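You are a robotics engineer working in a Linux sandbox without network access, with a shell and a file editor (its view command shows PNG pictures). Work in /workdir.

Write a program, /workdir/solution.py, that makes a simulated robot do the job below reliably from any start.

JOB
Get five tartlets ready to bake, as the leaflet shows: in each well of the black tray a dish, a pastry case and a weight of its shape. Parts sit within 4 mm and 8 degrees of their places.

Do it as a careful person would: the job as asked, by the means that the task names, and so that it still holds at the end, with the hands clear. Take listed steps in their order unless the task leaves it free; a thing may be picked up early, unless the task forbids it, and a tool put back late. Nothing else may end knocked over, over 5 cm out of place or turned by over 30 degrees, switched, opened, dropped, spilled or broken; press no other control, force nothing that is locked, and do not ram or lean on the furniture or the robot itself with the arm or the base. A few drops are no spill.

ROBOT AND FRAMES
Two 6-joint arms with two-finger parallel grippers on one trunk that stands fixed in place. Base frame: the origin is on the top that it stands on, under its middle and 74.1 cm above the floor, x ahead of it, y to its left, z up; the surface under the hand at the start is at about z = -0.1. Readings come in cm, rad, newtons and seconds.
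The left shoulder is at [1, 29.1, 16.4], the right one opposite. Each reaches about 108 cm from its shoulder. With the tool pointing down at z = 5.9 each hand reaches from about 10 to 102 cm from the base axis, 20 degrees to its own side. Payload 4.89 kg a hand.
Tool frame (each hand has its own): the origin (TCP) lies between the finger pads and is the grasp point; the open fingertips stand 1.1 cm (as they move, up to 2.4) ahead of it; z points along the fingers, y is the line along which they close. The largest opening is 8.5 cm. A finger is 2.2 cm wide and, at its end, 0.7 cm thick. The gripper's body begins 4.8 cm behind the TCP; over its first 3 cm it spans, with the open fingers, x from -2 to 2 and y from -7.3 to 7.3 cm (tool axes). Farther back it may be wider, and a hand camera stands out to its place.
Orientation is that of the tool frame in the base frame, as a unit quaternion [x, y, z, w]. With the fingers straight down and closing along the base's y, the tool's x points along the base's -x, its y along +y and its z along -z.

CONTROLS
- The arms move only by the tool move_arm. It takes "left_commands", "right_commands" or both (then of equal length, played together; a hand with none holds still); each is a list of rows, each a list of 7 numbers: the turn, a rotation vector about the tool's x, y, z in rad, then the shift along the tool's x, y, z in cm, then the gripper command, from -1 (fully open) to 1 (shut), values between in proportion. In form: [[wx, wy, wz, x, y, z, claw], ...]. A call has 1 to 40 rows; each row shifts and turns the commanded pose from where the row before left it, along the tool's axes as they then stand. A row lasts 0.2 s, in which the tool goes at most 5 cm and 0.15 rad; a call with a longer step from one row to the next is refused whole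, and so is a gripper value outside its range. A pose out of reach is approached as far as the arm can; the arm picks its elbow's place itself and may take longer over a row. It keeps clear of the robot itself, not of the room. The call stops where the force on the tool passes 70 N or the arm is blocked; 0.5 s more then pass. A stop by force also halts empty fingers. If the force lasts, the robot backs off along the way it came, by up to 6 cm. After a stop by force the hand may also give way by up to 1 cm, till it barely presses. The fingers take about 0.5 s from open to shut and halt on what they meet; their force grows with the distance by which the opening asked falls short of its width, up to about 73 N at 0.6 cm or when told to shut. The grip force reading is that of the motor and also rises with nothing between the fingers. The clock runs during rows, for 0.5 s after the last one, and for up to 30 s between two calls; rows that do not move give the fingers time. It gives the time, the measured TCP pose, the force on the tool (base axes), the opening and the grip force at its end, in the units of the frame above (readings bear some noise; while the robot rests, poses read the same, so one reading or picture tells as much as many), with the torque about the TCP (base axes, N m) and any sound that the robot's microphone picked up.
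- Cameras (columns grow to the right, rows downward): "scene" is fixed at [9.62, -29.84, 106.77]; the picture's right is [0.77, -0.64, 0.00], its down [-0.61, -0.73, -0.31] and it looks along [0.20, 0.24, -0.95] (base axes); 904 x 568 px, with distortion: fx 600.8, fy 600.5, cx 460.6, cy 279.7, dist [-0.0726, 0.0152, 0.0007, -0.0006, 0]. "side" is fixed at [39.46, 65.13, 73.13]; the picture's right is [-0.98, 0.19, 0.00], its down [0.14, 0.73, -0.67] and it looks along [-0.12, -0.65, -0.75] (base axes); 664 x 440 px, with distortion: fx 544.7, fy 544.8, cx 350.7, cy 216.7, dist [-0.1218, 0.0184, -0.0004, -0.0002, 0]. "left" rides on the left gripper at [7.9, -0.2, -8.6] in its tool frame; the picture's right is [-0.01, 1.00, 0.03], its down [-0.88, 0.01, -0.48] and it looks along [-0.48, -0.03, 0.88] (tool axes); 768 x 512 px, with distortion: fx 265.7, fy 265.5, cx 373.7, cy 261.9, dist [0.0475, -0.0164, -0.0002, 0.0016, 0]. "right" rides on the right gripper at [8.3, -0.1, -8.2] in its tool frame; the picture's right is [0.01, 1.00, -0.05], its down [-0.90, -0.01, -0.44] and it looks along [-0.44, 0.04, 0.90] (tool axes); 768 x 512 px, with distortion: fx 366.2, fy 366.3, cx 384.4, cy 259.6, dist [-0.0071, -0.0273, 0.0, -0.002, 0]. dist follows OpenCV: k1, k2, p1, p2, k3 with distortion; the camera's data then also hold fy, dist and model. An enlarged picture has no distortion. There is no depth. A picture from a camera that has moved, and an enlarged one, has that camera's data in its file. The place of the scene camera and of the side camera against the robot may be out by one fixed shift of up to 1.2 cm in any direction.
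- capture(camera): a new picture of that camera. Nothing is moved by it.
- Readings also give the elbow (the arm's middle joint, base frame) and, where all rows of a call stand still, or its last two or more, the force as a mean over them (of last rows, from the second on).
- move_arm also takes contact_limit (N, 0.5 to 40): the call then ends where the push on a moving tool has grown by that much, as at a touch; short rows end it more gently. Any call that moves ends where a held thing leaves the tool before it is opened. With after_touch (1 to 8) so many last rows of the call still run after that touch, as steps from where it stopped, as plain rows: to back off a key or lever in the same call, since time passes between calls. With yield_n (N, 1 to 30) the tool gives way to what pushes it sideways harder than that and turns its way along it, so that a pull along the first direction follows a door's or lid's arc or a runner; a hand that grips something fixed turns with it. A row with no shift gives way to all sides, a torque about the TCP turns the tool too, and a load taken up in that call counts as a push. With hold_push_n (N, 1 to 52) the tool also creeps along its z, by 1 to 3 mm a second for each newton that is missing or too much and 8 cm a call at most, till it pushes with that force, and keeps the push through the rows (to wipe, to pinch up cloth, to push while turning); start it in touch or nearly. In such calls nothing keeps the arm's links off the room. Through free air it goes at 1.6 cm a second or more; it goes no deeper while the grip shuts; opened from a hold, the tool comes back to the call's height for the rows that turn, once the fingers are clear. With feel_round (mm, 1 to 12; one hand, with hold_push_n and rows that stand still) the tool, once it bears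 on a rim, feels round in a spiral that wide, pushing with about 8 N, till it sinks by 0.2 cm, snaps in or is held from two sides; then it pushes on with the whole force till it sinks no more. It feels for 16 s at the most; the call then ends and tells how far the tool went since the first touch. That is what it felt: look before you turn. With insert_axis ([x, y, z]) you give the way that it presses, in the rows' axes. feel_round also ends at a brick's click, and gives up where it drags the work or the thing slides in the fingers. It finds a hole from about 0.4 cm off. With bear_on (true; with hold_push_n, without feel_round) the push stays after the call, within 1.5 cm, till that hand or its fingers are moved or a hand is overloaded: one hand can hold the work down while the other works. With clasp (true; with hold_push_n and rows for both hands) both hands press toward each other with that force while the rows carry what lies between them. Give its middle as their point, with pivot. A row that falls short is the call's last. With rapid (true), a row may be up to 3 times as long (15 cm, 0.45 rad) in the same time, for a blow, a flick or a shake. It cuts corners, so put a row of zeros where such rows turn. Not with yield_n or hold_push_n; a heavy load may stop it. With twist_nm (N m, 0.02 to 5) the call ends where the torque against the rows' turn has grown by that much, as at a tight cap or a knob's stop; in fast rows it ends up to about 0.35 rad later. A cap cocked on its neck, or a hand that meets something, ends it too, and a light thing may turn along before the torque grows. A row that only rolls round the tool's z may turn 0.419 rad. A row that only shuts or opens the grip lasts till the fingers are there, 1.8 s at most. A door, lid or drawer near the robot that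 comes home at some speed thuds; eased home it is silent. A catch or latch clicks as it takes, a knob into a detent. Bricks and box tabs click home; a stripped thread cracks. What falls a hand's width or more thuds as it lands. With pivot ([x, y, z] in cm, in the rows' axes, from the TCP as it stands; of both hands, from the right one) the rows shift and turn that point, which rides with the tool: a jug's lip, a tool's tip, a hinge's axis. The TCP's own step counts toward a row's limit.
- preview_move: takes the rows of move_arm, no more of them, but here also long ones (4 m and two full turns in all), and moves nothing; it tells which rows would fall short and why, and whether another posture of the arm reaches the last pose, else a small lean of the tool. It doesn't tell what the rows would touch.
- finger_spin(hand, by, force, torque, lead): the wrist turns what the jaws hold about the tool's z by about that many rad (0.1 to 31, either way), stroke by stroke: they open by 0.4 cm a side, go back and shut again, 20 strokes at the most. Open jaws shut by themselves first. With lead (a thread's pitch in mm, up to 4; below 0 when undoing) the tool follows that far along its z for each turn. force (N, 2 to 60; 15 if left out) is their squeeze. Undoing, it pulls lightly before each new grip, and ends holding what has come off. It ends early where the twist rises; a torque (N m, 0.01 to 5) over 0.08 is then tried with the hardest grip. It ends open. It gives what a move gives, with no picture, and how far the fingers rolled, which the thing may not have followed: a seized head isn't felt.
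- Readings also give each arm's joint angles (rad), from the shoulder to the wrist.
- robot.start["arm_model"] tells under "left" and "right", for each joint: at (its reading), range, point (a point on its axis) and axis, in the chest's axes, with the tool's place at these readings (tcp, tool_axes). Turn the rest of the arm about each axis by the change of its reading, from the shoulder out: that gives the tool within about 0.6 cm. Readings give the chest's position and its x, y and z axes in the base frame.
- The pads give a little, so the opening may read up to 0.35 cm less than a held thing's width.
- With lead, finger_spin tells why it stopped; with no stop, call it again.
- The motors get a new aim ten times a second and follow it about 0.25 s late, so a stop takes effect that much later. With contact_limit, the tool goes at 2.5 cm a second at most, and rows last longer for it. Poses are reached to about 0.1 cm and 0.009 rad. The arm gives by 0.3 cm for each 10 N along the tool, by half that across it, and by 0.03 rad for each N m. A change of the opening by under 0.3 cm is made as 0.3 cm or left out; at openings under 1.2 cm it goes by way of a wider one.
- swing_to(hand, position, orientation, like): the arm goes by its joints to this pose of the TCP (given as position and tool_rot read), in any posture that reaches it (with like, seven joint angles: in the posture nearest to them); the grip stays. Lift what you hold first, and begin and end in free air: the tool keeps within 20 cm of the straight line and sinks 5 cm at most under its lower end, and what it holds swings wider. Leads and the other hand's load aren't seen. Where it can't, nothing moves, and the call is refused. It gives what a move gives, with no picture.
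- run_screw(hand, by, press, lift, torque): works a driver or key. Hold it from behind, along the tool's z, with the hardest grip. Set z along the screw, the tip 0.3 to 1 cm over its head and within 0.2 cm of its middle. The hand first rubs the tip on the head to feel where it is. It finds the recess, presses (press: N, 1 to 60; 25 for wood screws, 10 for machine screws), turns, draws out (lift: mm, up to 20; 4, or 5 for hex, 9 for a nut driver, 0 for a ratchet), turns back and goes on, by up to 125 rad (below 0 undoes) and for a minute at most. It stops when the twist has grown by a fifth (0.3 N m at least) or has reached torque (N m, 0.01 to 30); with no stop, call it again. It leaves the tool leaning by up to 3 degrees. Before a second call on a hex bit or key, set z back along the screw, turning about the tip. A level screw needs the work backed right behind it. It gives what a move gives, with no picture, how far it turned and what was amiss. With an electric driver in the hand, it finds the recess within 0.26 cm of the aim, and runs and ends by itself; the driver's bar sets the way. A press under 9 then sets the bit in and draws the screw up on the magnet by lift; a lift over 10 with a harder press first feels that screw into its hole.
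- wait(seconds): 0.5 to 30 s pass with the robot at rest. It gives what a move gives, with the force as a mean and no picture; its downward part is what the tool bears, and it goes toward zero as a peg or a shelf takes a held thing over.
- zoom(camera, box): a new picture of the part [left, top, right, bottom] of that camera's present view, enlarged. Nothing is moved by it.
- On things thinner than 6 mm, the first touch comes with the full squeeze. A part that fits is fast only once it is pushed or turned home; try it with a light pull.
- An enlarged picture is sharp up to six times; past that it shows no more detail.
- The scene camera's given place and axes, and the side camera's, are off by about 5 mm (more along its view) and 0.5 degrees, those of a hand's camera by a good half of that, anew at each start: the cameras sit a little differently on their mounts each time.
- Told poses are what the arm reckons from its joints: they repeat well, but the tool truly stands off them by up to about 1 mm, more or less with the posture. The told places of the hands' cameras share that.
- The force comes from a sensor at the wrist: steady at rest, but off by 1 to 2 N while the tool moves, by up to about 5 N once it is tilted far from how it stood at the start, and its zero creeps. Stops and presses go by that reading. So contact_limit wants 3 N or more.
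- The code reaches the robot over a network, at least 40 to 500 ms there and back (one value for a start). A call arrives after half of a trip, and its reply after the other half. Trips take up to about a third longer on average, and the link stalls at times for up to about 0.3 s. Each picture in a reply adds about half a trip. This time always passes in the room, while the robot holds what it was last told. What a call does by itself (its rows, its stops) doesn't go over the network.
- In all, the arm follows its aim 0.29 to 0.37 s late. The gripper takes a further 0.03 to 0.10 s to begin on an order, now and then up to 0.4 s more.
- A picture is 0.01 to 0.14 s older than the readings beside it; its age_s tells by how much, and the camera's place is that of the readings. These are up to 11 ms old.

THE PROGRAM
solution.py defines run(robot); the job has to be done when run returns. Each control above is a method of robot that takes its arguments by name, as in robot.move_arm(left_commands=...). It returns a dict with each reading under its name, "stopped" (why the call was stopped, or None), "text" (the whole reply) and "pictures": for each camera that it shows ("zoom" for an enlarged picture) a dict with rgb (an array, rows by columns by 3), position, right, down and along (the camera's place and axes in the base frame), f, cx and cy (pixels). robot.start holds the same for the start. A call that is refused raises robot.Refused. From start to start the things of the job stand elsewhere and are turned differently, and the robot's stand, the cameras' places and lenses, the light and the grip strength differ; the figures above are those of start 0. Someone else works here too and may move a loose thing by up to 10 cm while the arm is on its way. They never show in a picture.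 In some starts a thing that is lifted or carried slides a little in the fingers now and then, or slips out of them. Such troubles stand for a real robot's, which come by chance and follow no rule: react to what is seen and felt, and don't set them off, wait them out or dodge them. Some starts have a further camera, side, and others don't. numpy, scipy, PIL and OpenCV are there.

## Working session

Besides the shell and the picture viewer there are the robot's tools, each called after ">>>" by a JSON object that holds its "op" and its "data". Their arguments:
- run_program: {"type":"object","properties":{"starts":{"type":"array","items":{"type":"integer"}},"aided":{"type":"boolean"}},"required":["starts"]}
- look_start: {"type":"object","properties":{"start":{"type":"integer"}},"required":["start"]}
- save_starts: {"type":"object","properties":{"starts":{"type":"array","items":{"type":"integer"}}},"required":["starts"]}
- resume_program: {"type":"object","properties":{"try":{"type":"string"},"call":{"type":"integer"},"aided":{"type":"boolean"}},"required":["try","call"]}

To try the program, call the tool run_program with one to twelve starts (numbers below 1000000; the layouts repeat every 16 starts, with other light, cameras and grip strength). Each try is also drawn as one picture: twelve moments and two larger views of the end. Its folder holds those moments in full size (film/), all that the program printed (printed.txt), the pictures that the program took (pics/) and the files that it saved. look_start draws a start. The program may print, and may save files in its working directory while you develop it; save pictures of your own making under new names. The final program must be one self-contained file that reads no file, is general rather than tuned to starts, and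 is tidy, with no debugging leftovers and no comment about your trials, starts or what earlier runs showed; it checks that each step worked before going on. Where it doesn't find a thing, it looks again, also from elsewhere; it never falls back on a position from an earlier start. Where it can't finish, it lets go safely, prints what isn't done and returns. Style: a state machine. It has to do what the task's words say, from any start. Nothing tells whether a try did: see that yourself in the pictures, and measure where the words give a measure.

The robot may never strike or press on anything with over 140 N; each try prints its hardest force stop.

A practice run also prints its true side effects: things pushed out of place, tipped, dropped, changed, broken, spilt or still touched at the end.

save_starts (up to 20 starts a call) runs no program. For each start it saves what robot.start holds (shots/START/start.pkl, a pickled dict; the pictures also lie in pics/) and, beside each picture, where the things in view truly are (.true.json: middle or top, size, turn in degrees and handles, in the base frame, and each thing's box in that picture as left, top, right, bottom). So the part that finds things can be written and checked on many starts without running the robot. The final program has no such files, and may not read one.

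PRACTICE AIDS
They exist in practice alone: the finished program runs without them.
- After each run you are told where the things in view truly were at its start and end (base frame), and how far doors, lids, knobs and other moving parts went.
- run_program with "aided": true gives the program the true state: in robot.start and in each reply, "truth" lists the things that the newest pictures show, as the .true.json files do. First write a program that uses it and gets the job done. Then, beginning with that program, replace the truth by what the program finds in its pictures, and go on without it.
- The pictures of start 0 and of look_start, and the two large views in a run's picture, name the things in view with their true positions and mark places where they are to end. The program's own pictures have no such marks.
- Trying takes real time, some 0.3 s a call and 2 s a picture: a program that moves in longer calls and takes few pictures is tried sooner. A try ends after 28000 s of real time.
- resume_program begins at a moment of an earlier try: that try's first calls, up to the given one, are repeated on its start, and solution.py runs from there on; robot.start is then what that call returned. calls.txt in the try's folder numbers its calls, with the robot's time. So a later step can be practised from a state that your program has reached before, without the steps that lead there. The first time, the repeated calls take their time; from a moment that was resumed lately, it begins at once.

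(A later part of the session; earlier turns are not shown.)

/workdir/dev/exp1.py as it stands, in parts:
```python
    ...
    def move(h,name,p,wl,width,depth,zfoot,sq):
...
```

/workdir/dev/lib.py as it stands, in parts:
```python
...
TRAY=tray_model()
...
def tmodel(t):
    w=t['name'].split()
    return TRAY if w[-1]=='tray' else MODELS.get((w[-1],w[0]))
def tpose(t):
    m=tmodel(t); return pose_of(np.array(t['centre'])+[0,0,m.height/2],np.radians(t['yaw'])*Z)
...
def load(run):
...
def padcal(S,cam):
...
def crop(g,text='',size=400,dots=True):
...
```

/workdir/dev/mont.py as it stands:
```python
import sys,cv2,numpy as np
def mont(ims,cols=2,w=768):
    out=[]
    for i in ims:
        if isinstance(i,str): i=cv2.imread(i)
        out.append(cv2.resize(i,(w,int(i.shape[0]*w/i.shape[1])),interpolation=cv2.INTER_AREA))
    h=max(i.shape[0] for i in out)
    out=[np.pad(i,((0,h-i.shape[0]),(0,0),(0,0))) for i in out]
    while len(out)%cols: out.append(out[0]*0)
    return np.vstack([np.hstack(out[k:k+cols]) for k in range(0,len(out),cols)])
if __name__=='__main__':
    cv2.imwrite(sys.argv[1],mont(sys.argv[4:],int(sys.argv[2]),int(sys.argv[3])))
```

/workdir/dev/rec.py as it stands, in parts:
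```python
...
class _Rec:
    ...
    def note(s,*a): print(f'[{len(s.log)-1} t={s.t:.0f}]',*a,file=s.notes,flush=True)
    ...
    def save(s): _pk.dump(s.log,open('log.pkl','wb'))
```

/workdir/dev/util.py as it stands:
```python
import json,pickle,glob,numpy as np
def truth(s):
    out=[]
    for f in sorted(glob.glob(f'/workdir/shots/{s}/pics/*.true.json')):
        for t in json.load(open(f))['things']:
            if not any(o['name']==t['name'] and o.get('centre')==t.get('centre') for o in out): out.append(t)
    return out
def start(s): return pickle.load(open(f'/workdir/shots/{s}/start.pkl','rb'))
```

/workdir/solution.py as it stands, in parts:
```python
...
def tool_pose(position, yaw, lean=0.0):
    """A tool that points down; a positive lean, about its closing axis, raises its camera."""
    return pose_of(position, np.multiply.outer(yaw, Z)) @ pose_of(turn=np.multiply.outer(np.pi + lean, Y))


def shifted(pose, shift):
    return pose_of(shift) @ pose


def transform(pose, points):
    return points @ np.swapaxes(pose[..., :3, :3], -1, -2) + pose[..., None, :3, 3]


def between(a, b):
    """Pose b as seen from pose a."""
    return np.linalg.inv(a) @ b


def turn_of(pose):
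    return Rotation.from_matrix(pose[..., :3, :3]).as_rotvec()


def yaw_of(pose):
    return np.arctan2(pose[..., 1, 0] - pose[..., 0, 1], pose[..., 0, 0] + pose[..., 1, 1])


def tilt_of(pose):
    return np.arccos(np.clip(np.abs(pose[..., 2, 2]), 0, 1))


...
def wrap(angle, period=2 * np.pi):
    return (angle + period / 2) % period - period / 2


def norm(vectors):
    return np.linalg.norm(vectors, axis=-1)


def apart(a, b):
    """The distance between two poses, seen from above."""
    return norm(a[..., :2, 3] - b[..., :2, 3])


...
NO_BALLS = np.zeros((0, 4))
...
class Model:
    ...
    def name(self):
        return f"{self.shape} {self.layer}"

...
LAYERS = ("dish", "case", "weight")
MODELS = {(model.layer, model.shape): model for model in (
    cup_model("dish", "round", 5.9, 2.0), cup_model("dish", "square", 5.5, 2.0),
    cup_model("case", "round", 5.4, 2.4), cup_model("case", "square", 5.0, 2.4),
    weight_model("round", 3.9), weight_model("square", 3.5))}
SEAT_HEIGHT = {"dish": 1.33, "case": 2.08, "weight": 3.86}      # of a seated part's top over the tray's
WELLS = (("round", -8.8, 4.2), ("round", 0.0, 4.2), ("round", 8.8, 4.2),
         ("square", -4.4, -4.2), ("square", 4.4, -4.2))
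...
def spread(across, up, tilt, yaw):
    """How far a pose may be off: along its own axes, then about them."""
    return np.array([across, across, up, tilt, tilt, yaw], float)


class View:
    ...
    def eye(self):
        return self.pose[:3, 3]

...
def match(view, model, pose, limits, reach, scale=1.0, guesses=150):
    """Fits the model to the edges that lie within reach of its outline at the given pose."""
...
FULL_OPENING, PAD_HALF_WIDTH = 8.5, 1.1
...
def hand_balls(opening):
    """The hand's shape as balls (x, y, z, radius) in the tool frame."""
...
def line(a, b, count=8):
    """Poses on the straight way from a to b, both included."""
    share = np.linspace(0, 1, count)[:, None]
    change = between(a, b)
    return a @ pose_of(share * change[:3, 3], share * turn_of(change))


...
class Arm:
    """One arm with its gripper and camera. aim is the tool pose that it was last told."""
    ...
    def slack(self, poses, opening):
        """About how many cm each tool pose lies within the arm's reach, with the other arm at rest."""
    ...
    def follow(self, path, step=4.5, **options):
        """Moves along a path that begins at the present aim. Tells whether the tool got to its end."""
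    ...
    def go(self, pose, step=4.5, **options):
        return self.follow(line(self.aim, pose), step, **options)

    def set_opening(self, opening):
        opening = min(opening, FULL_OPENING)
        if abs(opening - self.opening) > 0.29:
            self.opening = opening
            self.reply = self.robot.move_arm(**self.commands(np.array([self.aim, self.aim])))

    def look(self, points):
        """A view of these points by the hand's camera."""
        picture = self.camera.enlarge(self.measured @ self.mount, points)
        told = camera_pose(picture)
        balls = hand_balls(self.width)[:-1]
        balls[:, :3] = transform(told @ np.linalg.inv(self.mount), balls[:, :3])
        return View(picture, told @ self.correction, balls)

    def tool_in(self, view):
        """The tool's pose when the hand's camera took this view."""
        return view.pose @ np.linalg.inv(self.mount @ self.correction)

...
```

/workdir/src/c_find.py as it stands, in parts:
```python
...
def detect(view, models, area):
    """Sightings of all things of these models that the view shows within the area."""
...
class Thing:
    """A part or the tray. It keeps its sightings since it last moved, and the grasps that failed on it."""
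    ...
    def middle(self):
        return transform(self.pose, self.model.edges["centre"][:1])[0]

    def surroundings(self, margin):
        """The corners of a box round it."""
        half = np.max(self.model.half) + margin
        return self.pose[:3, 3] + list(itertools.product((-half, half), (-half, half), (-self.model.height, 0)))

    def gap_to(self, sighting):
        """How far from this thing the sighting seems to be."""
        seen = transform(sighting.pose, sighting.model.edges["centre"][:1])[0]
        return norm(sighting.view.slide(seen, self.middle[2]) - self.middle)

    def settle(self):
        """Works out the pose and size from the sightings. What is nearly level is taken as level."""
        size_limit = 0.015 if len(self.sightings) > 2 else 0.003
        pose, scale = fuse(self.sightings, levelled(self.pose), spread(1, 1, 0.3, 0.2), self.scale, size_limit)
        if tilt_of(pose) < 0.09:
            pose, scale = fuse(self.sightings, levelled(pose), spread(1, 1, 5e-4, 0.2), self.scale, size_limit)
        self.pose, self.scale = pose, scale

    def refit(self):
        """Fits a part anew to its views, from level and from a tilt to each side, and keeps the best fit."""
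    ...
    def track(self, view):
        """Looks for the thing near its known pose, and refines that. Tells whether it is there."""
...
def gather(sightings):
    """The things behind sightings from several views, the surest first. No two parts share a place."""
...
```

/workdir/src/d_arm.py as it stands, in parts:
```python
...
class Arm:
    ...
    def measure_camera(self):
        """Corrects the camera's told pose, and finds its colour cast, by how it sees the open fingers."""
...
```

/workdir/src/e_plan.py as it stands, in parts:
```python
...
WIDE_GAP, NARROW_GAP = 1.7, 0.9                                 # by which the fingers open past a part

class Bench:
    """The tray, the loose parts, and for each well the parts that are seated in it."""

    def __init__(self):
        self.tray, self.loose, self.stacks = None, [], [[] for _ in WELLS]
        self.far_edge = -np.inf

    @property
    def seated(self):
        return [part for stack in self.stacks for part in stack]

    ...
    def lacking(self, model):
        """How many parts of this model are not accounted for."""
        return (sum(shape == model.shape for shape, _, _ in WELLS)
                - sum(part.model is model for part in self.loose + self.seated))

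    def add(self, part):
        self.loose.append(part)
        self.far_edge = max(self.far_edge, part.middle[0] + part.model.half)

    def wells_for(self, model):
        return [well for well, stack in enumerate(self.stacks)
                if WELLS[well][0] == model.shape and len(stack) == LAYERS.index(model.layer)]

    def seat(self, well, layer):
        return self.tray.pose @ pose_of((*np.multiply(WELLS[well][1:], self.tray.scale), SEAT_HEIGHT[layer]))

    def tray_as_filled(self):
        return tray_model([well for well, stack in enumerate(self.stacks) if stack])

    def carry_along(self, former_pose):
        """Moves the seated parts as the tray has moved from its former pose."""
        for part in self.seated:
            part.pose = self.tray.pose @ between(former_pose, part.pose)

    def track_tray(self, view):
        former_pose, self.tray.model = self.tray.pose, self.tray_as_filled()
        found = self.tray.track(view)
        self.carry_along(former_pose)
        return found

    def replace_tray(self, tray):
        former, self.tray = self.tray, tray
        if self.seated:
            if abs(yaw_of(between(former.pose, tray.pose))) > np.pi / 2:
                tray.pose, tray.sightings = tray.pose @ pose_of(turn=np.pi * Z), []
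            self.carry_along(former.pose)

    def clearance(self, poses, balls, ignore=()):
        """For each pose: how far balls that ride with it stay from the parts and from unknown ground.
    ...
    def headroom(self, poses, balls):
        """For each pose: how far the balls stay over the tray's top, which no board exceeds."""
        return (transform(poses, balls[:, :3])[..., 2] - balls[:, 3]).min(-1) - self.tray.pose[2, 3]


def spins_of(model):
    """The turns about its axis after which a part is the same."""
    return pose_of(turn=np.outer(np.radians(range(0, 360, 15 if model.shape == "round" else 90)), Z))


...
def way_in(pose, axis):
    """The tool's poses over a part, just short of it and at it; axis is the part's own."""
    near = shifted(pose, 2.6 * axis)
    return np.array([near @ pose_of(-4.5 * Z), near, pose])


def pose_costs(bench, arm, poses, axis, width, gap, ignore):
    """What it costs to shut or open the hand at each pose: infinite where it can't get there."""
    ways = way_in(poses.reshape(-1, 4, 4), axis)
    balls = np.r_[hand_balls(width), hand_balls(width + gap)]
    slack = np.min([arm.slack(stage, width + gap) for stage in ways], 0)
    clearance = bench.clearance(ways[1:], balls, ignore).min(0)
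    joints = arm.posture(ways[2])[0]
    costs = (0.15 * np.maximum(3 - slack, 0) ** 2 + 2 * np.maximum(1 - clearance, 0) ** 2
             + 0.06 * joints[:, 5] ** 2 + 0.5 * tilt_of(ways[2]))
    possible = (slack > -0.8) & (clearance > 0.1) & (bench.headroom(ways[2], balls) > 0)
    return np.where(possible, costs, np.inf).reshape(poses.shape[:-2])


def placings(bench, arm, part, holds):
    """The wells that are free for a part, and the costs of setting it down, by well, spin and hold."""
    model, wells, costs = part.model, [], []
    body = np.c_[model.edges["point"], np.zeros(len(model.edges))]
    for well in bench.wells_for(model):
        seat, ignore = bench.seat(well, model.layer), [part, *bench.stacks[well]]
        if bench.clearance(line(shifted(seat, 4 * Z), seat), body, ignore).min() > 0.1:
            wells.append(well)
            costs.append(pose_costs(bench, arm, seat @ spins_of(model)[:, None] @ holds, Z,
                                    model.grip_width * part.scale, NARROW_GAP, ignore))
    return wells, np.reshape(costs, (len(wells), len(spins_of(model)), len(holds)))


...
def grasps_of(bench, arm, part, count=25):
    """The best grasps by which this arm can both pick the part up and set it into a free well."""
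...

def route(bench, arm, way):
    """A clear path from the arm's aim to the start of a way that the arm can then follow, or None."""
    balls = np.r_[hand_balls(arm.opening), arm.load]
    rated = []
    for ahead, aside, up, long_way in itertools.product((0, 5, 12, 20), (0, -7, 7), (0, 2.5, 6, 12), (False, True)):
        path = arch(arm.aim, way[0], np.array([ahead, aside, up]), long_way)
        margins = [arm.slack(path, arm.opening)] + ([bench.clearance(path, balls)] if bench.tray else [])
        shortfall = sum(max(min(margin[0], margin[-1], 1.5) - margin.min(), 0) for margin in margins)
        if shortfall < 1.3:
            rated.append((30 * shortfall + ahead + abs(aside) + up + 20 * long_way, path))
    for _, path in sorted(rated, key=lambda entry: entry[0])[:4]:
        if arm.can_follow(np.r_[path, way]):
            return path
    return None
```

```bash
cd /workdir && cat > src/f_job.py <<'E'


# ---------------------------------------------------------------------------------------------
# The job
# ---------------------------------------------------------------------------------------------

# Rounds of places from which a hand looks down, as (ahead, outward); the second is for what the first misses.
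SURVEY_ROUNDS = (((37, 44), (36, 25), (39, 6)), ((30, 10), (45, 16), (31, 33), (45, 38), (40, 54)))
SURVEY_HEIGHT, CAMERA_DOWN = 27.0, 0.45
WORK_AREA = np.array([[-2.0, -64.0], [60.0, 64.0]])
SQUEEZE = {"dish": 0.4, "case": 0.65, "weight": 0.4}        # soft pastry gives way, and takes little force
HOLDING_FORCE, TOUCH_FORCE, CREEP = 0.6, 4.0, 0.25
SEAT_OFFSET, SEAT_ANGLE = 0.3, np.radians(6)
MAX_SETBACKS = 25


class State(Enum):
    PREPARE = auto()
    SURVEY = auto()
    CHOOSE = auto()
    APPROACH = auto()
    GRASP = auto()
    CARRY = auto()
    PLACE = auto()
    CHECK = auto()
    INSPECT = auto()
    FINISH = auto()
    DONE = auto()


class Job:
    """The state machine. Each state is a method of the same name, which returns the next state."""

    def __init__(self, robot):
        self.robot, self.bench = robot, Bench()
        self.arm, other = Arm(robot, "left"), Arm(robot, "right")
        self.arm.other, other.other = other, self.arm
        self.plan = None            # the grasp in hand
        self.in_hand = None         # the pose of the held part in the tool frame
        self.well = self.spin = None
        self.inspected, self.setbacks = LAYERS[0], 0

    def run(self):
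        state = State.PREPARE
        while state is not State.DONE:
            try:
                state = getattr(self, state.name.lower())()
            except self.robot.Refused as refusal:
                print(f"The robot refused a call: {refusal}")
                state = State.DONE if state is State.FINISH else State.FINISH
        self.report()

    # The states

    def prepare(self):
        """Raises both hands, measures their cameras on the way, and puts one arm to rest."""
        for arm in (self.arm, self.arm.other):
            arm.measure_camera()
            raised = shifted(arm.aim, max(36 - arm.aim[2, 3], 1) * Z)
            if not arm.follow(np.r_[line(arm.aim, raised), line(raised, arm.ready_pose)]):
                return self.setback(f"the {arm.name} hand didn't get ready", State.PREPARE)
            arm.measure_camera()
        self.arm.other.go(self.arm.other.rest_pose)
        return State.SURVEY

    def survey(self):
        """Looks down from one place after another, till the tray and all parts are accounted for."""
        bench, sightings = self.bench, []
        models = [model for model in MODELS.values() if bench.lacking(model)]
        models += [] if bench.tray_known else [bench.tray_as_filled()]
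        for places in SURVEY_ROUNDS:
            for arm in (self.arm, self.arm.other) if self.in_hand is None else (self.arm,):
                for ahead, outward in places:
                    pose = tool_pose((ahead, -outward * arm.inward, SURVEY_HEIGHT), 0.0, CAMERA_DOWN)
                    if self.work_with(arm) and self.travel(pose[None]):
                        sightings += self.look_down(models)
                        if bench.take_stock(sightings, 0.5):
                            return State.CHOOSE
            if bench.take_stock(sightings, 0.22):
                return State.CHOOSE
        return self.setback("some things are nowhere to be seen", State.SURVEY, weight=10)

    def choose(self):
        """Picks the next part of the present layer, and the arm and the grasp for it."""
        bench = self.bench
        if self.in_hand is not None:
            return State.CARRY
        if bench.layer != self.inspected:
            return State.INSPECT
        if bench.layer is None:
            return State.FINISH
        parts = [part for part in bench.loose if part.model.layer == bench.layer]
        for part in sorted(parts, key=lambda part: (len(part.failed_grasps), self.arm.inward * part.middle[1])):
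            grasps = grasps_of(bench, self.arm, part) + grasps_of(bench, self.arm.other, part)
            grasps.sort(key=lambda grasp: grasp.cost + 0.4 * (grasp.arm is not self.arm))
            for grasp in grasps[:6]:
                if self.work_with(grasp.arm):
                    self.plan = grasp
                    self.arm.set_opening(grasp.opening)
                    if self.travel(grasp.way):
                        return State.APPROACH
                part.failed_grasps.append(grasp.way[-1])
        return self.setback(f"no {bench.layer} can be reached", State.CHOOSE, weight=5)

    def approach(self):
        """Closes in on the part in two stages, and looks at it before each further move."""
        part = self.plan.part
        for stage in (0, 1):
            if stage and not self.arm.go(self.plan.way[stage], 1.5):
                return self.miss("the way to it is blocked")
            planned = part.pose
            if not part.track(self.arm.look(part.surroundings(2.0))):
                return self.lose(part, "it isn't where it was")
            if self.bench.take_as_seated(part):
                return self.back_off(State.CHOOSE)
            if apart(planned, part.pose) > 0.6 or norm(turn_of(between(planned, part.pose))) > 0.12:
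                return self.setback(f"the {part.model.name} stands otherwise than thought", self.back_off(State.CHOOSE))
        return State.GRASP

    def grasp(self):
        """Creeps down round the part, shuts the fingers on it and lifts it."""
        arm, part, way = self.arm, self.plan.part, self.plan.way
        if not arm.follow(np.array([arm.aim, *way[1:]]), CREEP, contact_limit=TOUCH_FORCE):
            return self.miss("the fingers met something")
        width = part.model.grip_width * part.scale
        for extra in (0.0, 0.3):
            arm.set_opening(width - SQUEEZE[part.model.layer] - extra)
            if arm.grip_force > 2 * HOLDING_FORCE:
                break
        if arm.grip_force < HOLDING_FORCE or arm.width > width + 0.4:
            arm.set_opening(self.plan.opening)
            return self.miss("the fingers didn't get hold of it")
        self.hold(np.linalg.inv(self.plan.hold))
        arm.follow(way[::-1], 1.2)
        return State.CARRY

    def carry(self):
        """Takes the part over a free well, and there sees how it sits in the hand and where the tray is."""
        arm, bench, part = self.arm, self.bench, self.plan.part
        if not self.still_holding():
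            return self.lose(part, "it slipped out of the fingers")
        wells, costs = placings(bench, arm, part, np.linalg.inv(self.in_hand)[None], strict=False)
        turns = [norm(turn_of(between(arm.aim @ self.in_hand, bench.tray.pose @ spins_of(part.model))))]
        costs = costs[..., 0] + 0.1 * np.array(turns)
        for choice in np.argsort(costs, None)[:6]:
            index, spin = np.unravel_index(choice, costs.shape)
            self.well, self.spin = wells[index], spins_of(part.model)[spin]
            arrived = np.isfinite(costs[index, spin]) and self.travel(self.way_down())
            if not self.still_holding():
                return self.lose(part, "it slipped out of the fingers")
            if arrived:
                break
        else:
            return self.setback(f"no well can be reached with the {part.model.name}", State.CARRY, weight=9)
        view = arm.look(np.r_[bench.tray.surroundings(0), arm.aim[None, :3, 3] + 4.5 * np.r_[np.eye(3), -np.eye(3)]])
        if not bench.track_tray(view):
            return self.setback("the tray isn't where it was", State.SURVEY)
        held = match(view, part.model, arm.tool_in(view) @ self.in_hand, spread(0.25, 0.25, 0.04, 0.06), 0.8, part.scale)
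        if held.score > LEAST_SCORE:
            self.hold(between(arm.tool_in(view), held.pose))
        return State.PLACE

    def place(self):
        """Lowers the part into its seat, lets go and draws back."""
        arm, part, way = self.arm, self.plan.part, self.way_down()
        if arm.follow(np.array([arm.aim, *way[:2]]), 1.5):
            arm.go(way[2], CREEP, contact_limit=TOUCH_FORCE)
        if self.still_holding() and arm.aim[2, 3] > way[2][2, 3] + 0.4:
            return self.setback(f"the {part.model.name} didn't go in", self.back_off(State.CARRY))
        self.let_go()
        return self.back_off(State.CHECK)

    def check(self):
        """Sees whether the part sits in its place. If it doesn't, it stays loose and is picked up again."""
        part = self.plan.part
        if not part.track(self.arm.look(part.surroundings(2.0))):
            return self.lose(part, "it isn't where it was put")
        if not self.bench.take_as_seated(part):
            return self.setback(f"the {part.model.name} doesn't sit right", State.CHOOSE)
        return State.CHOOSE

    def inspect(self):
        """After each layer, looks down at the whole tray."""
        bench, arm = self.bench, self.arm
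        arm.set_opening(FULL_OPENING)
        self.travel(tool_pose(bench.tray.pose[:3, 3] + (9, 0, 17), 0.0, CAMERA_DOWN)[None])
        bench.track_tray(arm.look(bench.tray.surroundings(1)))
        self.inspected = bench.layer
        return State.CHOOSE

    def finish(self):
        """Puts back a part that is still held, and takes the hand clear."""
        if self.in_hand is not None:
            if self.travel(self.plan.way):
                self.arm.follow(self.plan.way, CREEP, contact_limit=TOUCH_FORCE)
            else:
                self.arm.go(shifted(self.arm.aim, -self.arm.aim[2, 3] * Z), CREEP, contact_limit=TOUCH_FORCE)
            self.let_go()
        self.back_off(None)
        self.travel(self.arm.ready_pose[None])
        return State.DONE

    # What the states share

    def travel(self, way):
        """Takes the working hand to the start of a way. Tells whether it got there."""
        path = route(self.bench, self.arm, way, [] if self.in_hand is None else [self.plan.part])
        return path is not None and self.arm.follow(path, 4.5 if self.in_hand is None else 3.5)

    def work_with(self, arm):
        """Puts the other arm to rest, if it is out, and brings this one out."""
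        if arm is self.arm:
            return True
        if not (self.travel(self.arm.ready_pose[None]) and self.arm.go(self.arm.rest_pose)):
            return False
        self.arm = arm
        return arm.go(arm.ready_pose)

    def look_down(self, models):
        arm = self.arm
        if self.in_hand is None:
            arm.set_opening(FULL_OPENING)
            if len(arm.camera_measures) < 3:
                arm.measure_camera()
        below = (arm.aim @ arm.mount)[:3, 3] * (1, 1, 0)
        view = arm.look(below + list(itertools.product((-29, 19), (-20, 20), (0,))))
        return detect(view, models, np.clip(below[:2] + [[-31, -32], [24, 32]], *WORK_AREA))

    def hold(self, in_hand):
        model = self.plan.part.model
        self.in_hand = in_hand
        self.arm.load = np.c_[transform(in_hand, np.array([[0, 0, 1.2 - model.height]])), 1.15 * model.half]

    def still_holding(self):
        return self.arm.grip_force > HOLDING_FORCE

    def let_go(self):
        part = self.plan.part
        part.pose, part.sightings = self.arm.aim @ self.in_hand, []
        self.in_hand, self.arm.load = None, NO_BALLS
        self.arm.set_opening(part.model.grip_width * part.scale + NARROW_GAP)

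    def way_down(self):
        """The tool's way to the seat. It ends a little above it, with the fingers clear of the rim below."""
        model = self.plan.part.model
        pose = self.bench.seat(self.well, model.layer) @ self.spin @ np.linalg.inv(self.in_hand)
        rim = SEAT_HEIGHT["dish"] if model.layer == "case" else 0.0
        rise = max(rim - self.bench.headroom(pose, hand_balls(self.arm.opening)), 0) + 0.1
        return way_in(shifted(pose, rise * Z), Z)

    def back_off(self, state):
        """Draws the hand out from among the parts, and goes on to the given state."""
        if self.arm.aim[2, 3] < 9:
            self.arm.follow(way_in(self.arm.aim, Z)[::-1], 1.2)
        return state

    def miss(self, reason):
        part = self.plan.part
        part.failed_grasps.append(self.plan.way[-1])
        part.sightings = []
        self.arm.follow(np.array([self.arm.aim, *self.plan.way[1::-1]]), 1.2)
        return self.setback(f"the {part.model.name} wasn't picked up: {reason}", State.CHOOSE)

    def lose(self, part, reason):
        if self.in_hand is not None:
            self.let_go()
        self.bench.loose.remove(part)
        return self.setback(f"the {part.model.name} has to be found again: {reason}", self.back_off(State.SURVEY))

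    def setback(self, what, state, weight=1):
        """Notes what went wrong, and goes on to the given state unless too much has."""
        print(f"Setback: {what}.")
        self.setbacks += weight
        return state if self.setbacks < MAX_SETBACKS else State.FINISH

    def report(self):
        lacks = [f"a {shape} well lacks its {', '.join(LAYERS[len(stack):])}"
                 for (shape, _, _), stack in zip(WELLS, self.bench.stacks) if len(stack) < len(LAYERS)]
        print(f"Not done: {'; '.join(lacks)}." if lacks else "All five tartlets are ready to bake.")


def run(robot):
    Job(robot).run()
E
python3 - <<'E'
p='/workdir/src/e_plan.py'; s=open(p).read()
s=s.replace("        self.far_edge = -np.inf\n","        self.tray_known, self.far_edge = False, -np.inf\n")
s=s.replace('''    def add(self, part):
        self.loose.append(part)
        self.far_edge = max(self.far_edge, part.middle[0] + part.model.half)
''','''    def take_stock(self, sightings, least_evidence):
        """Takes the missing things from the sightings, if all of them are there. Tells whether they are."""
        things = [thing for thing in gather(sightings) if thing.evidence > least_evidence]
        trays = [thing for thing in things if thing.model.layer == "tray"]
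        parts = []
        for model in MODELS.values():
            known = self.loose + [part for part in self.seated if part.model is model]
            new = [thing for thing in things
                   if thing.model is model and all(part.gap_to(thing.sightings[-1]) > 2 for part in known)]
            if len(new) < self.lacking(model):
                return False
            parts += new[:self.lacking(model)]
        if not self.tray_known:
            if not trays:
                return False
            self.replace_tray(trays[0])
        for part in parts:
            part.refit()
            self.loose.append(part)
            self.far_edge = max(self.far_edge, part.middle[0] + part.model.half)
        return True

    def take_as_seated(self, part):
        """Counts a loose part as seated, if it sits in its place in some well. Tells whether it does."""
        for well in self.wells_for(part.model):
            error = between(self.seat(well, part.model.layer), part.pose)
            twist = wrap(yaw_of(error), np.pi / 2) if part.model.shape == "square" else 0.0
            if norm(error[:2, 3]) < SEAT_OFFSET and error[2, 3] < 0.6 and np.hypot(twist, tilt_of(error)) < SEAT_ANGLE:
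                self.loose.remove(part)
                self.stacks[well].append(part)
                return True
        return False
''')
s=s.replace("""        found = self.tray.track(view)
        self.carry_along(former_pose)
        return found
""","""        self.tray_known = self.tray.track(view)
        self.carry_along(former_pose)
        return self.tray_known
""")
s=s.replace("        former, self.tray = self.tray, tray\n","        tray.settle()\n        former, self.tray, self.tray_known = self.tray, tray, True\n")
s=s.replace("def pose_costs(bench, arm, poses, axis, width, gap, ignore):","def pose_costs(bench, arm, poses, axis, width, gap, ignore, strict=True):")
s=s.replace("(bench.headroom(ways[2], balls) > 0)","(bench.headroom(ways[2], balls) > (0 if strict else -1))")
s=s.replace("def placings(bench, arm, part, holds):","def placings(bench, arm, part, holds, strict=True):").replace("NARROW_GAP, ignore))","NARROW_GAP, ignore, strict))")
s=s.replace("def route(bench, arm, way):","def route(bench, arm, way, ignore):").replace("bench.clearance(path, balls)]","bench.clearance(path, balls, ignore)]")
s=s.replace("\n\nclass Bench","SEAT_OFFSET, SEAT_ANGLE = 0.3, np.radians(6)                    # within which a part counts as seated\n\n\nclass Bench")
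open(p,'w').write(s)
p='/workdir/src/f_job.py'; s=open(p).read()
s=s.replace("SEAT_OFFSET, SEAT_ANGLE = 0.3, np.radians(6)\n","")
open(p,'w').write(s)
E
cat > dev/trace.py <<'E'

def run(robot):
    np.set_printoptions(precision=2,suppress=True,linewidth=200)
    R=_Rec(robot); J=Job(R)
    def wrapf(n):
        f=getattr(J,n)
        def g():
            R.tag=n; i0=len(R.log); r=f()
            p=J.plan.part if J.plan else None
            ex=dict(part=p and (p.model.layer,p.model.shape),pose=p and p.pose,scale=p and p.scale,in_hand=J.in_hand,hold=J.plan and J.plan.hold,well=J.well,tray=J.bench.tray and J.bench.tray.pose,filled=[len(s) for s in J.bench.stacks])
            for l in R.log[i0:]: l['extra']=ex
            msg=''
            if n=='choose' and r is State.APPROACH: msg=f'{J.arm.name} {p.model.name} {p.pose[:3,3]} tilt {np.degrees(tilt_of(p.pose)):.0f} cost {J.plan.cost:.2f} lean {tilt_of(J.plan.hold):.2f} open {J.plan.opening:.1f}'
            if n=='approach': msg=f'{p.pose[:3,3]} tilt {np.degrees(tilt_of(p.pose)):.0f} scale {p.scale:.3f} {np.array([s.score for s in p.sightings])}'
            if n=='grasp': msg=f'w {J.arm.width} F {J.arm.grip_force}'
            if n=='carry' and J.in_hand is not None:
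                e=J.plan.hold@J.in_hand; msg=f'well {J.well} inhand {e[:3,3]} {np.degrees(turn_of(e))} F {J.arm.grip_force} tray {J.bench.tray.pose[:3,3]} {np.degrees(yaw_of(J.bench.tray.pose)):.1f} {J.bench.tray.scale:.3f} {np.array([(s.score,s.visible) for s in J.bench.tray.sightings[-1:]])}'
            if n=='check':
                e=between(J.bench.seat(J.well,p.model.layer),p.pose); msg=f'{e[:3,3]} tilt {np.degrees(tilt_of(e)):.0f} yaw {np.degrees(wrap(yaw_of(e),np.pi/2)):.1f} {np.array([s.score for s in p.sightings])}'
            R.note(n,'->',r.name,msg)
            return r
        setattr(J,n,g)
    for s in State:
        if s is not State.DONE: wrapf(s.name.lower())
    mc=Arm.measure_camera
    def mc2(a):
        t=R.tag; R.tag='pads'; mc(a); R.tag=t
    Arm.measure_camera=mc2
    sb=J.setback
    def sb2(what,*a,**k): R.note('SETBACK',what); return sb(what,*a,**k)
    J.setback=sb2
    if '_hook' in globals(): _hook(R,J)
    try: J.run()
    finally: R.save(); Arm.measure_camera=mc
E
cat > dev/hook1.py <<'E'
def _hook(R,J):
    # data collection: always accept a placed part
    ck=J.check
    def check():
        p=J.plan.part; r=ck()
        if p not in J.bench.seated:
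            if p in J.bench.loose: J.bench.loose.remove(p)
            p.pose=J.bench.seat(J.well,p.model.layer); J.bench.stacks[J.well].append(p)
        return State.CHOOSE
    J.check=check
E
cat > mk.sh <<'E'
#!/bin/bash
# mk.sh [final | extra dev files]
cd /workdir
if [ "$1" = final ]; then cat src/[a-f]_*.py > solution.py; else cat src/[a-f]_*.py dev/rec.py dev/trace.py "$@" > solution.py; fi
python3 -m py_compile solution.py && rm -rf __pycache__
E
chmod +x mk.sh; ./mk.sh dev/hook1.py
cat > dev/p0.py <<'E'
# offline planner test on true layouts (tilt direction unknown -> level)
from lib import *
import json
from util import truth,start
class Fake:
    def __init__(s,st): s.start=st
    def preview_move(s,**k): return dict(text='')
for n in map(int,sys.argv[1:]):
    st=start(n); J=Job(Fake(st)); B=J.bench; T=truth(n); t0=time.time()
    for t in T:
        m=tmodel(t)
        if m is TRAY: B.tray=Thing(m,tpose(t))
        elif m: p=Thing(m,tpose(t)); B.loose.append(p); B.far_edge=max(B.far_edge,p.middle[0]+m.half)
    arm=J.arm; arm.aim=arm.ready_pose; out=''
    for layer in LAYERS:
        while True:
            parts=sorted([p for p in B.loose if p.model.layer==layer],key=lambda p:arm.inward*p.middle[1])
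            if not parts: break
            p=parts[0]; G=sorted(grasps_of(B,arm,p)+grasps_of(B,arm.other,p),key=lambda g:g.cost+0.4*(g.arm is not arm))
            if not G: out+=f' NONE{p.middle}'; B.loose.remove(p); continue
            g=G[0]
            if g.arm is not arm: arm=g.arm; arm.aim=arm.ready_pose
            arm.opening=g.opening; r1=route(B,arm,g.way,[]); arm.aim=g.way[0]
            J.arm=arm; J.plan=g; J.hold(np.linalg.inv(g.hold)); arm.opening=p.model.grip_width
            w,c=placings(B,arm,p,g.hold[None]); i,sp,_=np.unravel_index(c.argmin(),c.shape); J.well,J.spin=w[i],spins_of(p.model)[sp]
            way=J.way_down(); r2=route(B,arm,way,[p]); arm.aim=way[0]; arm.load=NO_BALLS
            out+=f' {arm.name[0]}'+('' if r1 is not None else '!1')+('' if r2 is not None else '!2')
            if g.cost>0.9: out+=f'[{p.model.name} {p.middle[:2]} c{g.cost:.1f} lean{tilt_of(g.hold):.2f} sl{arm.slack(g.way,g.opening).min():.1f}]'
            p.pose=B.seat(J.well,layer); B.take_as_seated(p)
    print(n,len(T),out,round(time.time()-t0),flush=True)
E
cd dev; export OMP_NUM_THREADS=1 OPENBLAS_NUM_THREADS=1; python3 p0.py 0 1 2 3 4 5 6 7 & python3 p0.py 8 9 10 11 12 13 14 15; wait
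```

```text
0 16  r r r r[square dish [13.3 29.9] c1.6 lean0.00 sl0.7] r r r r[square case [ 19.  -44.6] c1.6 lean0.55 sl1.5] r l l l l l l 9
8 16  l[square dish [17.2 49. ] c2.0 lean0.70 sl2.2] r r r r l l l l l l l l l l 10
1 16  r l l l l l r r r[round case [ 22.5 -46.9] c1.0 lean0.40 sl2.4] l l l l l l 8
9 16  l r l l l r r l l l l l l l l 10
2 16  l l l l[round dish [11.9  4. ] c1.6 lean0.20 sl1.7] r r r[round case [ 19.1 -45.2] c1.5 lean0.55 sl1.7] l r l l l l l l 10
10 16  l r r r r r[square case [ 18.1 -38. ] c1.7 lean0.70 sl2.0] r r l l l l l l l 9
3 16  r l l l[square dish [21.3 28.4] c1.4 lean0.40 sl2.3] l l l l l r r r r r r 8
11 16  l l l[square dish [19.4 37. ] c1.8 lean0.55 sl2.0] l l l l l l l l l l l l 9
4 16  l l[square dish [16.6 38.3] c3.9 lean0.70 sl0.1] r r r l l l l l l l l l l 10
12 16  l r r r r l l l l l l l l l l 9
5 16  l[round dish [22.9 44.1] c1.0 lean0.40 sl2.2] l l l l l l l l l l l l l l 9
13 16  l[round dish [21.8 51. ] c1.3 lean0.40 sl2.8] l l l l r l r l l l l l l l 9
6 16  r r[round dish [ 20.  -52.4] c1.0 lean0.40 sl2.5] r r r r l[round case [ 18.6 -39.4] c1.2 lean0.20 sl1.6] r l l l l l l l 10
14 16  l l r r r r r l l l l l l l l 10
7 16  r l r r r r r l l[round case [19.3 43.1] c1.4 lean0.55 sl1.9] l l l l l l 9
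15 16  r r r r r r r r[square case [ 19.4 -41.2] c1.5 lean0.55 sl1.7] l l l l l l l 9
```

>>> {"op": "run_program", "data": {"starts": [12], "aided": true}}

```text
start 12: the program ran to its end; ended at 211 s after 123 calls; force stops 0; side effects: none; picture: runs/008_start12/film.png
truly, at the start (base frame, cm): tartlet tray middle [27.5, 8.1, -0.1], turned -96.0 degrees; round tartlet dish middle [40.7, 31.0, 1.0], turned 20.0 degrees; round pastry case middle [37.2, -13.8, 1.2], turned 170.0 degrees; round pastry weight middle [45.8, 20.2, 2.2], turned 79.0 degrees; round tartlet dish middle [26.1, 52.3, 0.8], turned 164.0 degrees; round pastry case middle [13.0, -29.7, 0.5], turned -1.0 degrees; round pastry weight middle [41.2, 5.1, 2.2], turned -165.0 degrees; round tartlet dish middle [27.9, 23.3, 1.4], turned -46.0 degrees; round pastry case middle [25.8, -10.5, 1.5], turned -32.0 degrees; round pastry weight middle [45.0, -5.9, 1.7], turned 83.0 degrees; square tartlet dish middle [31.4, -33.0, 1.3], turned 128.0 degrees; square pastry case middle [38.0, 47.8, 1.5], turned 108.0 degrees; square pastry weight middle [38.5, 20.0, 1.7], turned -112.0 degrees; square tartlet dish middle [21.0, 37.2, 1.0], turned -176.0 degrees; square pastry case middle [15.4, -8.7, 0.5], turned 67.0 degrees; square pastry weight middle [38.4, -2.0, 2.2], turned 149.0 degrees
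truly, at the end (base frame, cm): tartlet tray middle [27.5, 8.1, -0.1], turned -97.0 degrees; round tartlet dish middle [30.5, -1.1, 0.7], turned 26.0 degrees; round pastry case middle [37.2, -13.8, 1.2], turned 170.0 degrees; round pastry weight middle [45.8, 20.2, 2.2], turned 79.0 degrees; round tartlet dish middle [31.5, 7.6, 0.7], turned 141.0 degrees; round pastry case middle [13.0, -29.7, 0.5], turned -1.0 degrees; round pastry weight middle [41.2, 5.1, 2.2], turned -165.0 degrees; round tartlet dish middle [32.6, 16.3, 0.7], turned -52.0 degrees; round pastry case middle [25.8, -10.5, 1.5], turned -32.0 degrees; round pastry weight middle [45.0, -5.9, 1.7], turned 83.0 degrees; square tartlet dish middle [22.7, 4.3, 0.7], turned 174.0 degrees; square pastry case middle [38.0, 47.8, 1.5], turned 108.0 degrees; square pastry weight middle [38.5, 20.0, 1.7], turned -112.0 degrees; square tartlet dish middle [21.0, 37.2, 1.0], turned -176.0 degrees; square pastry case middle [15.4, -8.7, 0.5], turned 67.0 degrees; square pastry weight middle [38.4, -2.0, 2.2], turned 149.0 degrees
Setback: the square dish stands otherwise than thought.
Setback: the round dish has to be found again: it isn't where it was.
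Setback: no dish can be reached.
Setback: no dish can be reached.
Setback: no dish can be reached.
Setback: no dish can be reached.
Setback: no dish can be reached.
Not done: a round well lacks its case, weight; a round well lacks its case, weight; a round well lacks its case, weight; a square well lacks its dish, case, weight; a square well lacks its case, weight.
```

```bash
cd /workdir; cut -c1-200 runs/008_start12/notes.txt
```

```text
[7 t=11] prepare -> SURVEY 
[31 t=45] survey -> CHOOSE 
[34 t=58] choose -> APPROACH right square dish [ 31.29 -32.93   2.32] tilt 0 cost 0.28 lean 0.00 open 7.2
[37 t=60] approach -> GRASP [ 31.4  -32.93   2.31] tilt 0 scale 0.992 [0.61 0.66 0.67 0.69 0.69]
[40 t=68] grasp -> CARRY w 5.48 F 18.1
[43 t=71] carry -> PLACE well 4 inhand [-0.   -0.2  -0.08] [0.17 0.05 0.05] F 17.8 tray [27.46  8.23  0.37] -96.6 1.003 [[0.49 0.51]]
[47 t=81] place -> CHECK 
[48 t=81] check -> CHOOSE [-0.05 -0.12 -0.06] tilt 0 yaw 0.7 [0.71]
[51 t=87] choose -> APPROACH right round dish [27.95 23.39  2.48] tilt 0 cost 0.00 lean 0.00 open 7.6
[54 t=89] approach -> GRASP [27.92 23.41  2.19] tilt 0 scale 1.004 [0.67 0.71 0.72 0.76 0.78]
[57 t=97] grasp -> CARRY w 5.84 F 16.1
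[60 t=99] carry -> PLACE well 0 inhand [0.06 0.06 0.17] [ 0.26 -0.31  0.  ] F 15.9 tray [27.41  8.15  0.42] -96.5 1.000 [[0.64 0.56]]
[64 t=109] place -> CHECK 
[65 t=109] check -> CHOOSE [ 0.06 -0.03 -0.19] tilt 0 yaw -0.0 [0.78]
[68 t=114] choose -> APPROACH right round dish [41.01 30.86  2.04] tilt 17 cost 0.19 lean 0.00 open 7.6
[71 t=117] approach -> GRASP [40.92 30.96  1.88] tilt 17 scale 1.001 [0.63 0.67 0.69 0.76 0.77]
[74 t=124] grasp -> CARRY w 5.84 F 17.2
[77 t=128] carry -> PLACE well 2 inhand [ 0.   -0.01  0.04] [ 0.02 -1.58  0.  ] F 17.1 tray [27.38  8.16  0.44] -96.5 0.999 [[0.56 0.72]]
[81 t=137] place -> CHECK 
[82 t=137] check -> CHOOSE [ 0.03 -0.1  -0.12] tilt 0 yaw 15.0 [0.77]
[85 t=145] choose -> APPROACH right square dish [21.04 37.2   2.06] tilt 9 cost 1.04 lean 0.20 open 7.2
[86 t=145] SETBACK the square dish stands otherwise than thought
[86 t=145] approach -> CHOOSE [20.39 37.19  0.88] tilt 13 scale 1.036 [0.48 0.5  0.57]
[93 t=164] choose -> APPROACH left round dish [26.21 52.53  1.82] tilt 13 cost 0.55 lean 0.20 open 7.6
[97 t=170] SETBACK the round dish has to be found again: it isn't where it was
[97 t=170] approach -> SURVEY [26.16 52.53  1.72] tilt 13 scale 1.002 [0.68 0.74 0.79]
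[104 t=178] survey -> CHOOSE 
[107 t=184] choose -> APPROACH left round dish [31.94 55.22  1.23] tilt 0 cost 0.75 lean 0.00 open 7.6
[110 t=186] approach -> GRASP [31.87 55.21  1.34] tilt 0 scale 0.998 [0.76 0.78 0.81 0.81]
[113 t=193] grasp -> CARRY w 5.84 F 17.1
[116 t=198] carry -> PLACE well 1 inhand [ 0.1   0.18 -0.18] [-0.03  0.2  -0.  ] F 17.0 tray [27.4   8.15  0.46] -96.5 0.998 [[0.56 0.67]]
[120 t=207] place -> CHECK 
[121 t=207] check -> CHOOSE [ 0.05 -0.06 -0.06] tilt 0 yaw -30.0 [0.83]
[121 t=207] SETBACK no dish can be reached
[121 t=207] choose -> CHOOSE 
[121 t=207] SETBACK no dish can be reached
[121 t=207] choose -> CHOOSE 
[121 t=207] SETBACK no dish can be reached
[121 t=207] choose -> CHOOSE 
[121 t=207] SETBACK no dish can be reached
[121 t=207] choose -> CHOOSE 
[121 t=207] SETBACK no dish can be reached
[121 t=207] choose -> FINISH 
[123 t=211] finish -> DONE 
```

View /workdir/runs/008_start12/film.png

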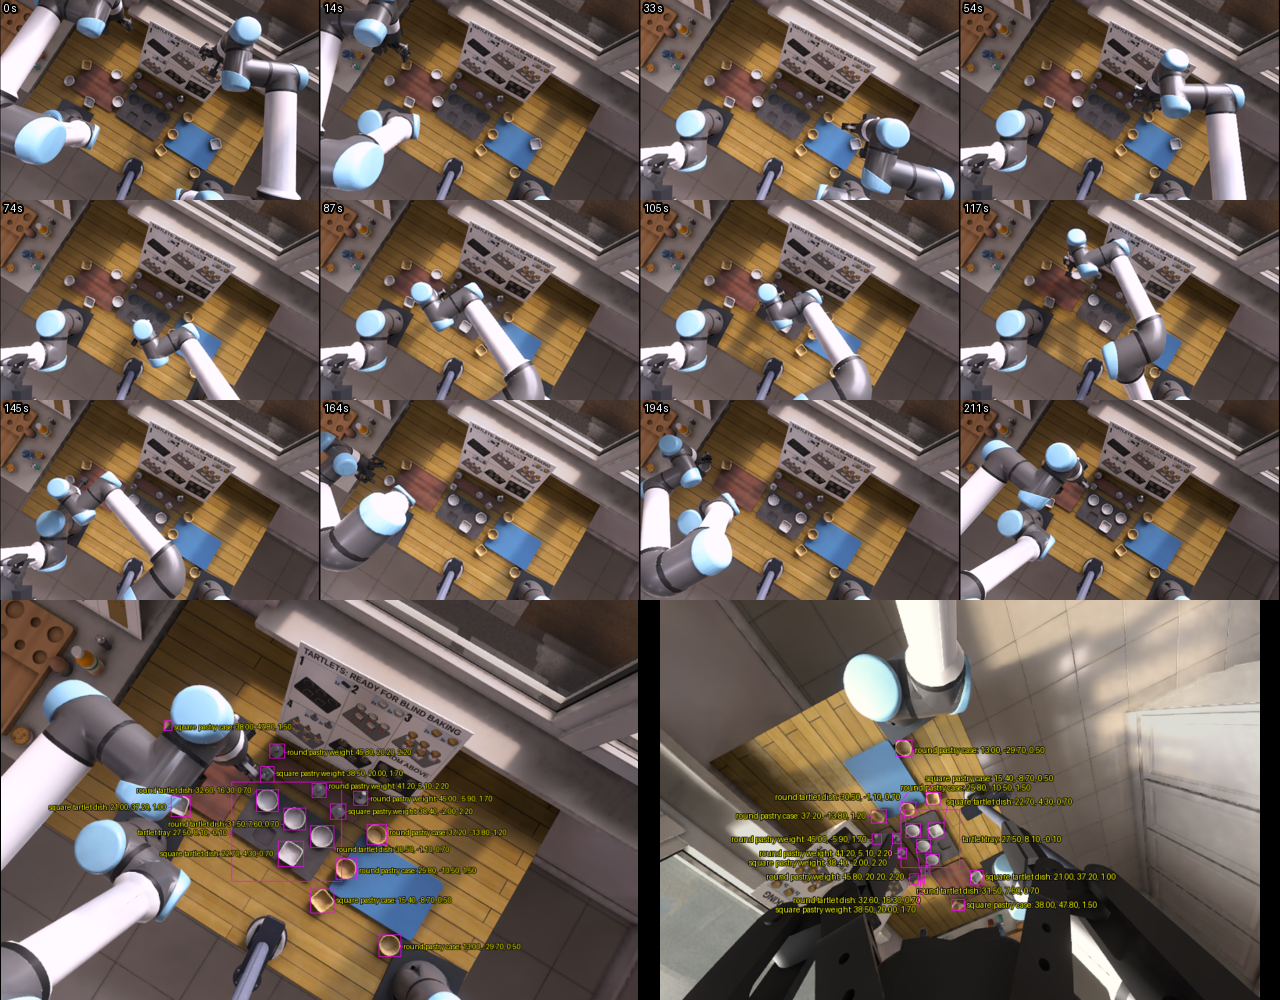

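```bash
cd /workdir/dev; cat > e0.py <<'E'
# errors of the logged estimates against truth
from lib import *
def nearest(T,m,c):
    C=[t for t in T if tmodel(t) is m]
    return min(C,key=lambda t:norm(t['centre']-c)) if C else None
def mid(m,p): return transform(p,np.array([[0,0,-m.height/2]]))[0]
if __name__=='__main__':
  L,S=load(sys.argv[1]); cal={c:padcal(S,c) for c in('left','right')}; ims=[]
  for k,s in enumerate(S):
    if s.tag not in('approach','carry','check'): continue
    x=s.extra; m=MODELS[x['part']]
    if s.tag=='carry' and x['in_hand'] is None: continue
    p=s.tool@x['in_hand'] if s.tag=='carry' else x['pose']
    t=nearest(s.truth,m,mid(m,p)); v=s.view(cal[s.cam][0])
    if t and not(s.tag=='approach' and k+1<len(S) and S[k+1].tag=='approach'):
        print(s.i,s.cam[0],s.tag,m.name,(mid(m,p)-t['centre'])@s.tool[:3,:3],round(np.degrees(tilt_of(p))),t['tilt'],(mid(m,s.tool@np.linalg.inv(x['hold']))-t['centre'])@s.tool[:3,:3] if s.tag=='carry' else '')
    g=match(v,m,p,spread(.001,.001,1e-4,1e-4),0.2,x['scale']); ims.append(crop(g,f'{s.i} {s.tag} {g.score:.2f}'))
  cv2.imwrite('a.png',mont(ims[int(sys.argv[2]):int(sys.argv[3])],6,270))
E
python3 e0.py 008_start12 0 24
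```

```text
37 r approach square dish [ 0.05  0.04 -0.01] 0 0 
43 r carry square dish [-0.09 -0.    0.11] 0 0 [0.1  0.   0.03]
48 r check square dish [0.05 0.09 0.05] 0 0 
54 r approach round dish [-0.02 -0.01  0.21] 0 1 
60 r carry round dish [-0.17  0.06  0.16] 0 1 [-0.08  0.09  0.33]
65 r check round dish [-0.01  0.08  0.14] 0 0 
71 r approach round dish [ 0.05 -0.01  0.09] 17 18 
77 r carry round dish [-0.1   0.08  0.1 ] 1 0 [-0.07  0.09  0.14]
82 r check round dish [0.04 0.04 0.05] 0 0 
96 l approach round dish [4.11 4.84 1.2 ] 13 0 
110 l approach round dish [ 0.01  0.03 -0.04] 0 0 
116 l carry round dish [-0.22 -0.04  0.03] 0 0 [-0.02 -0.04 -0.15]
121 l check round dish [-0.01  0.03 -0.02] 0 0 
```

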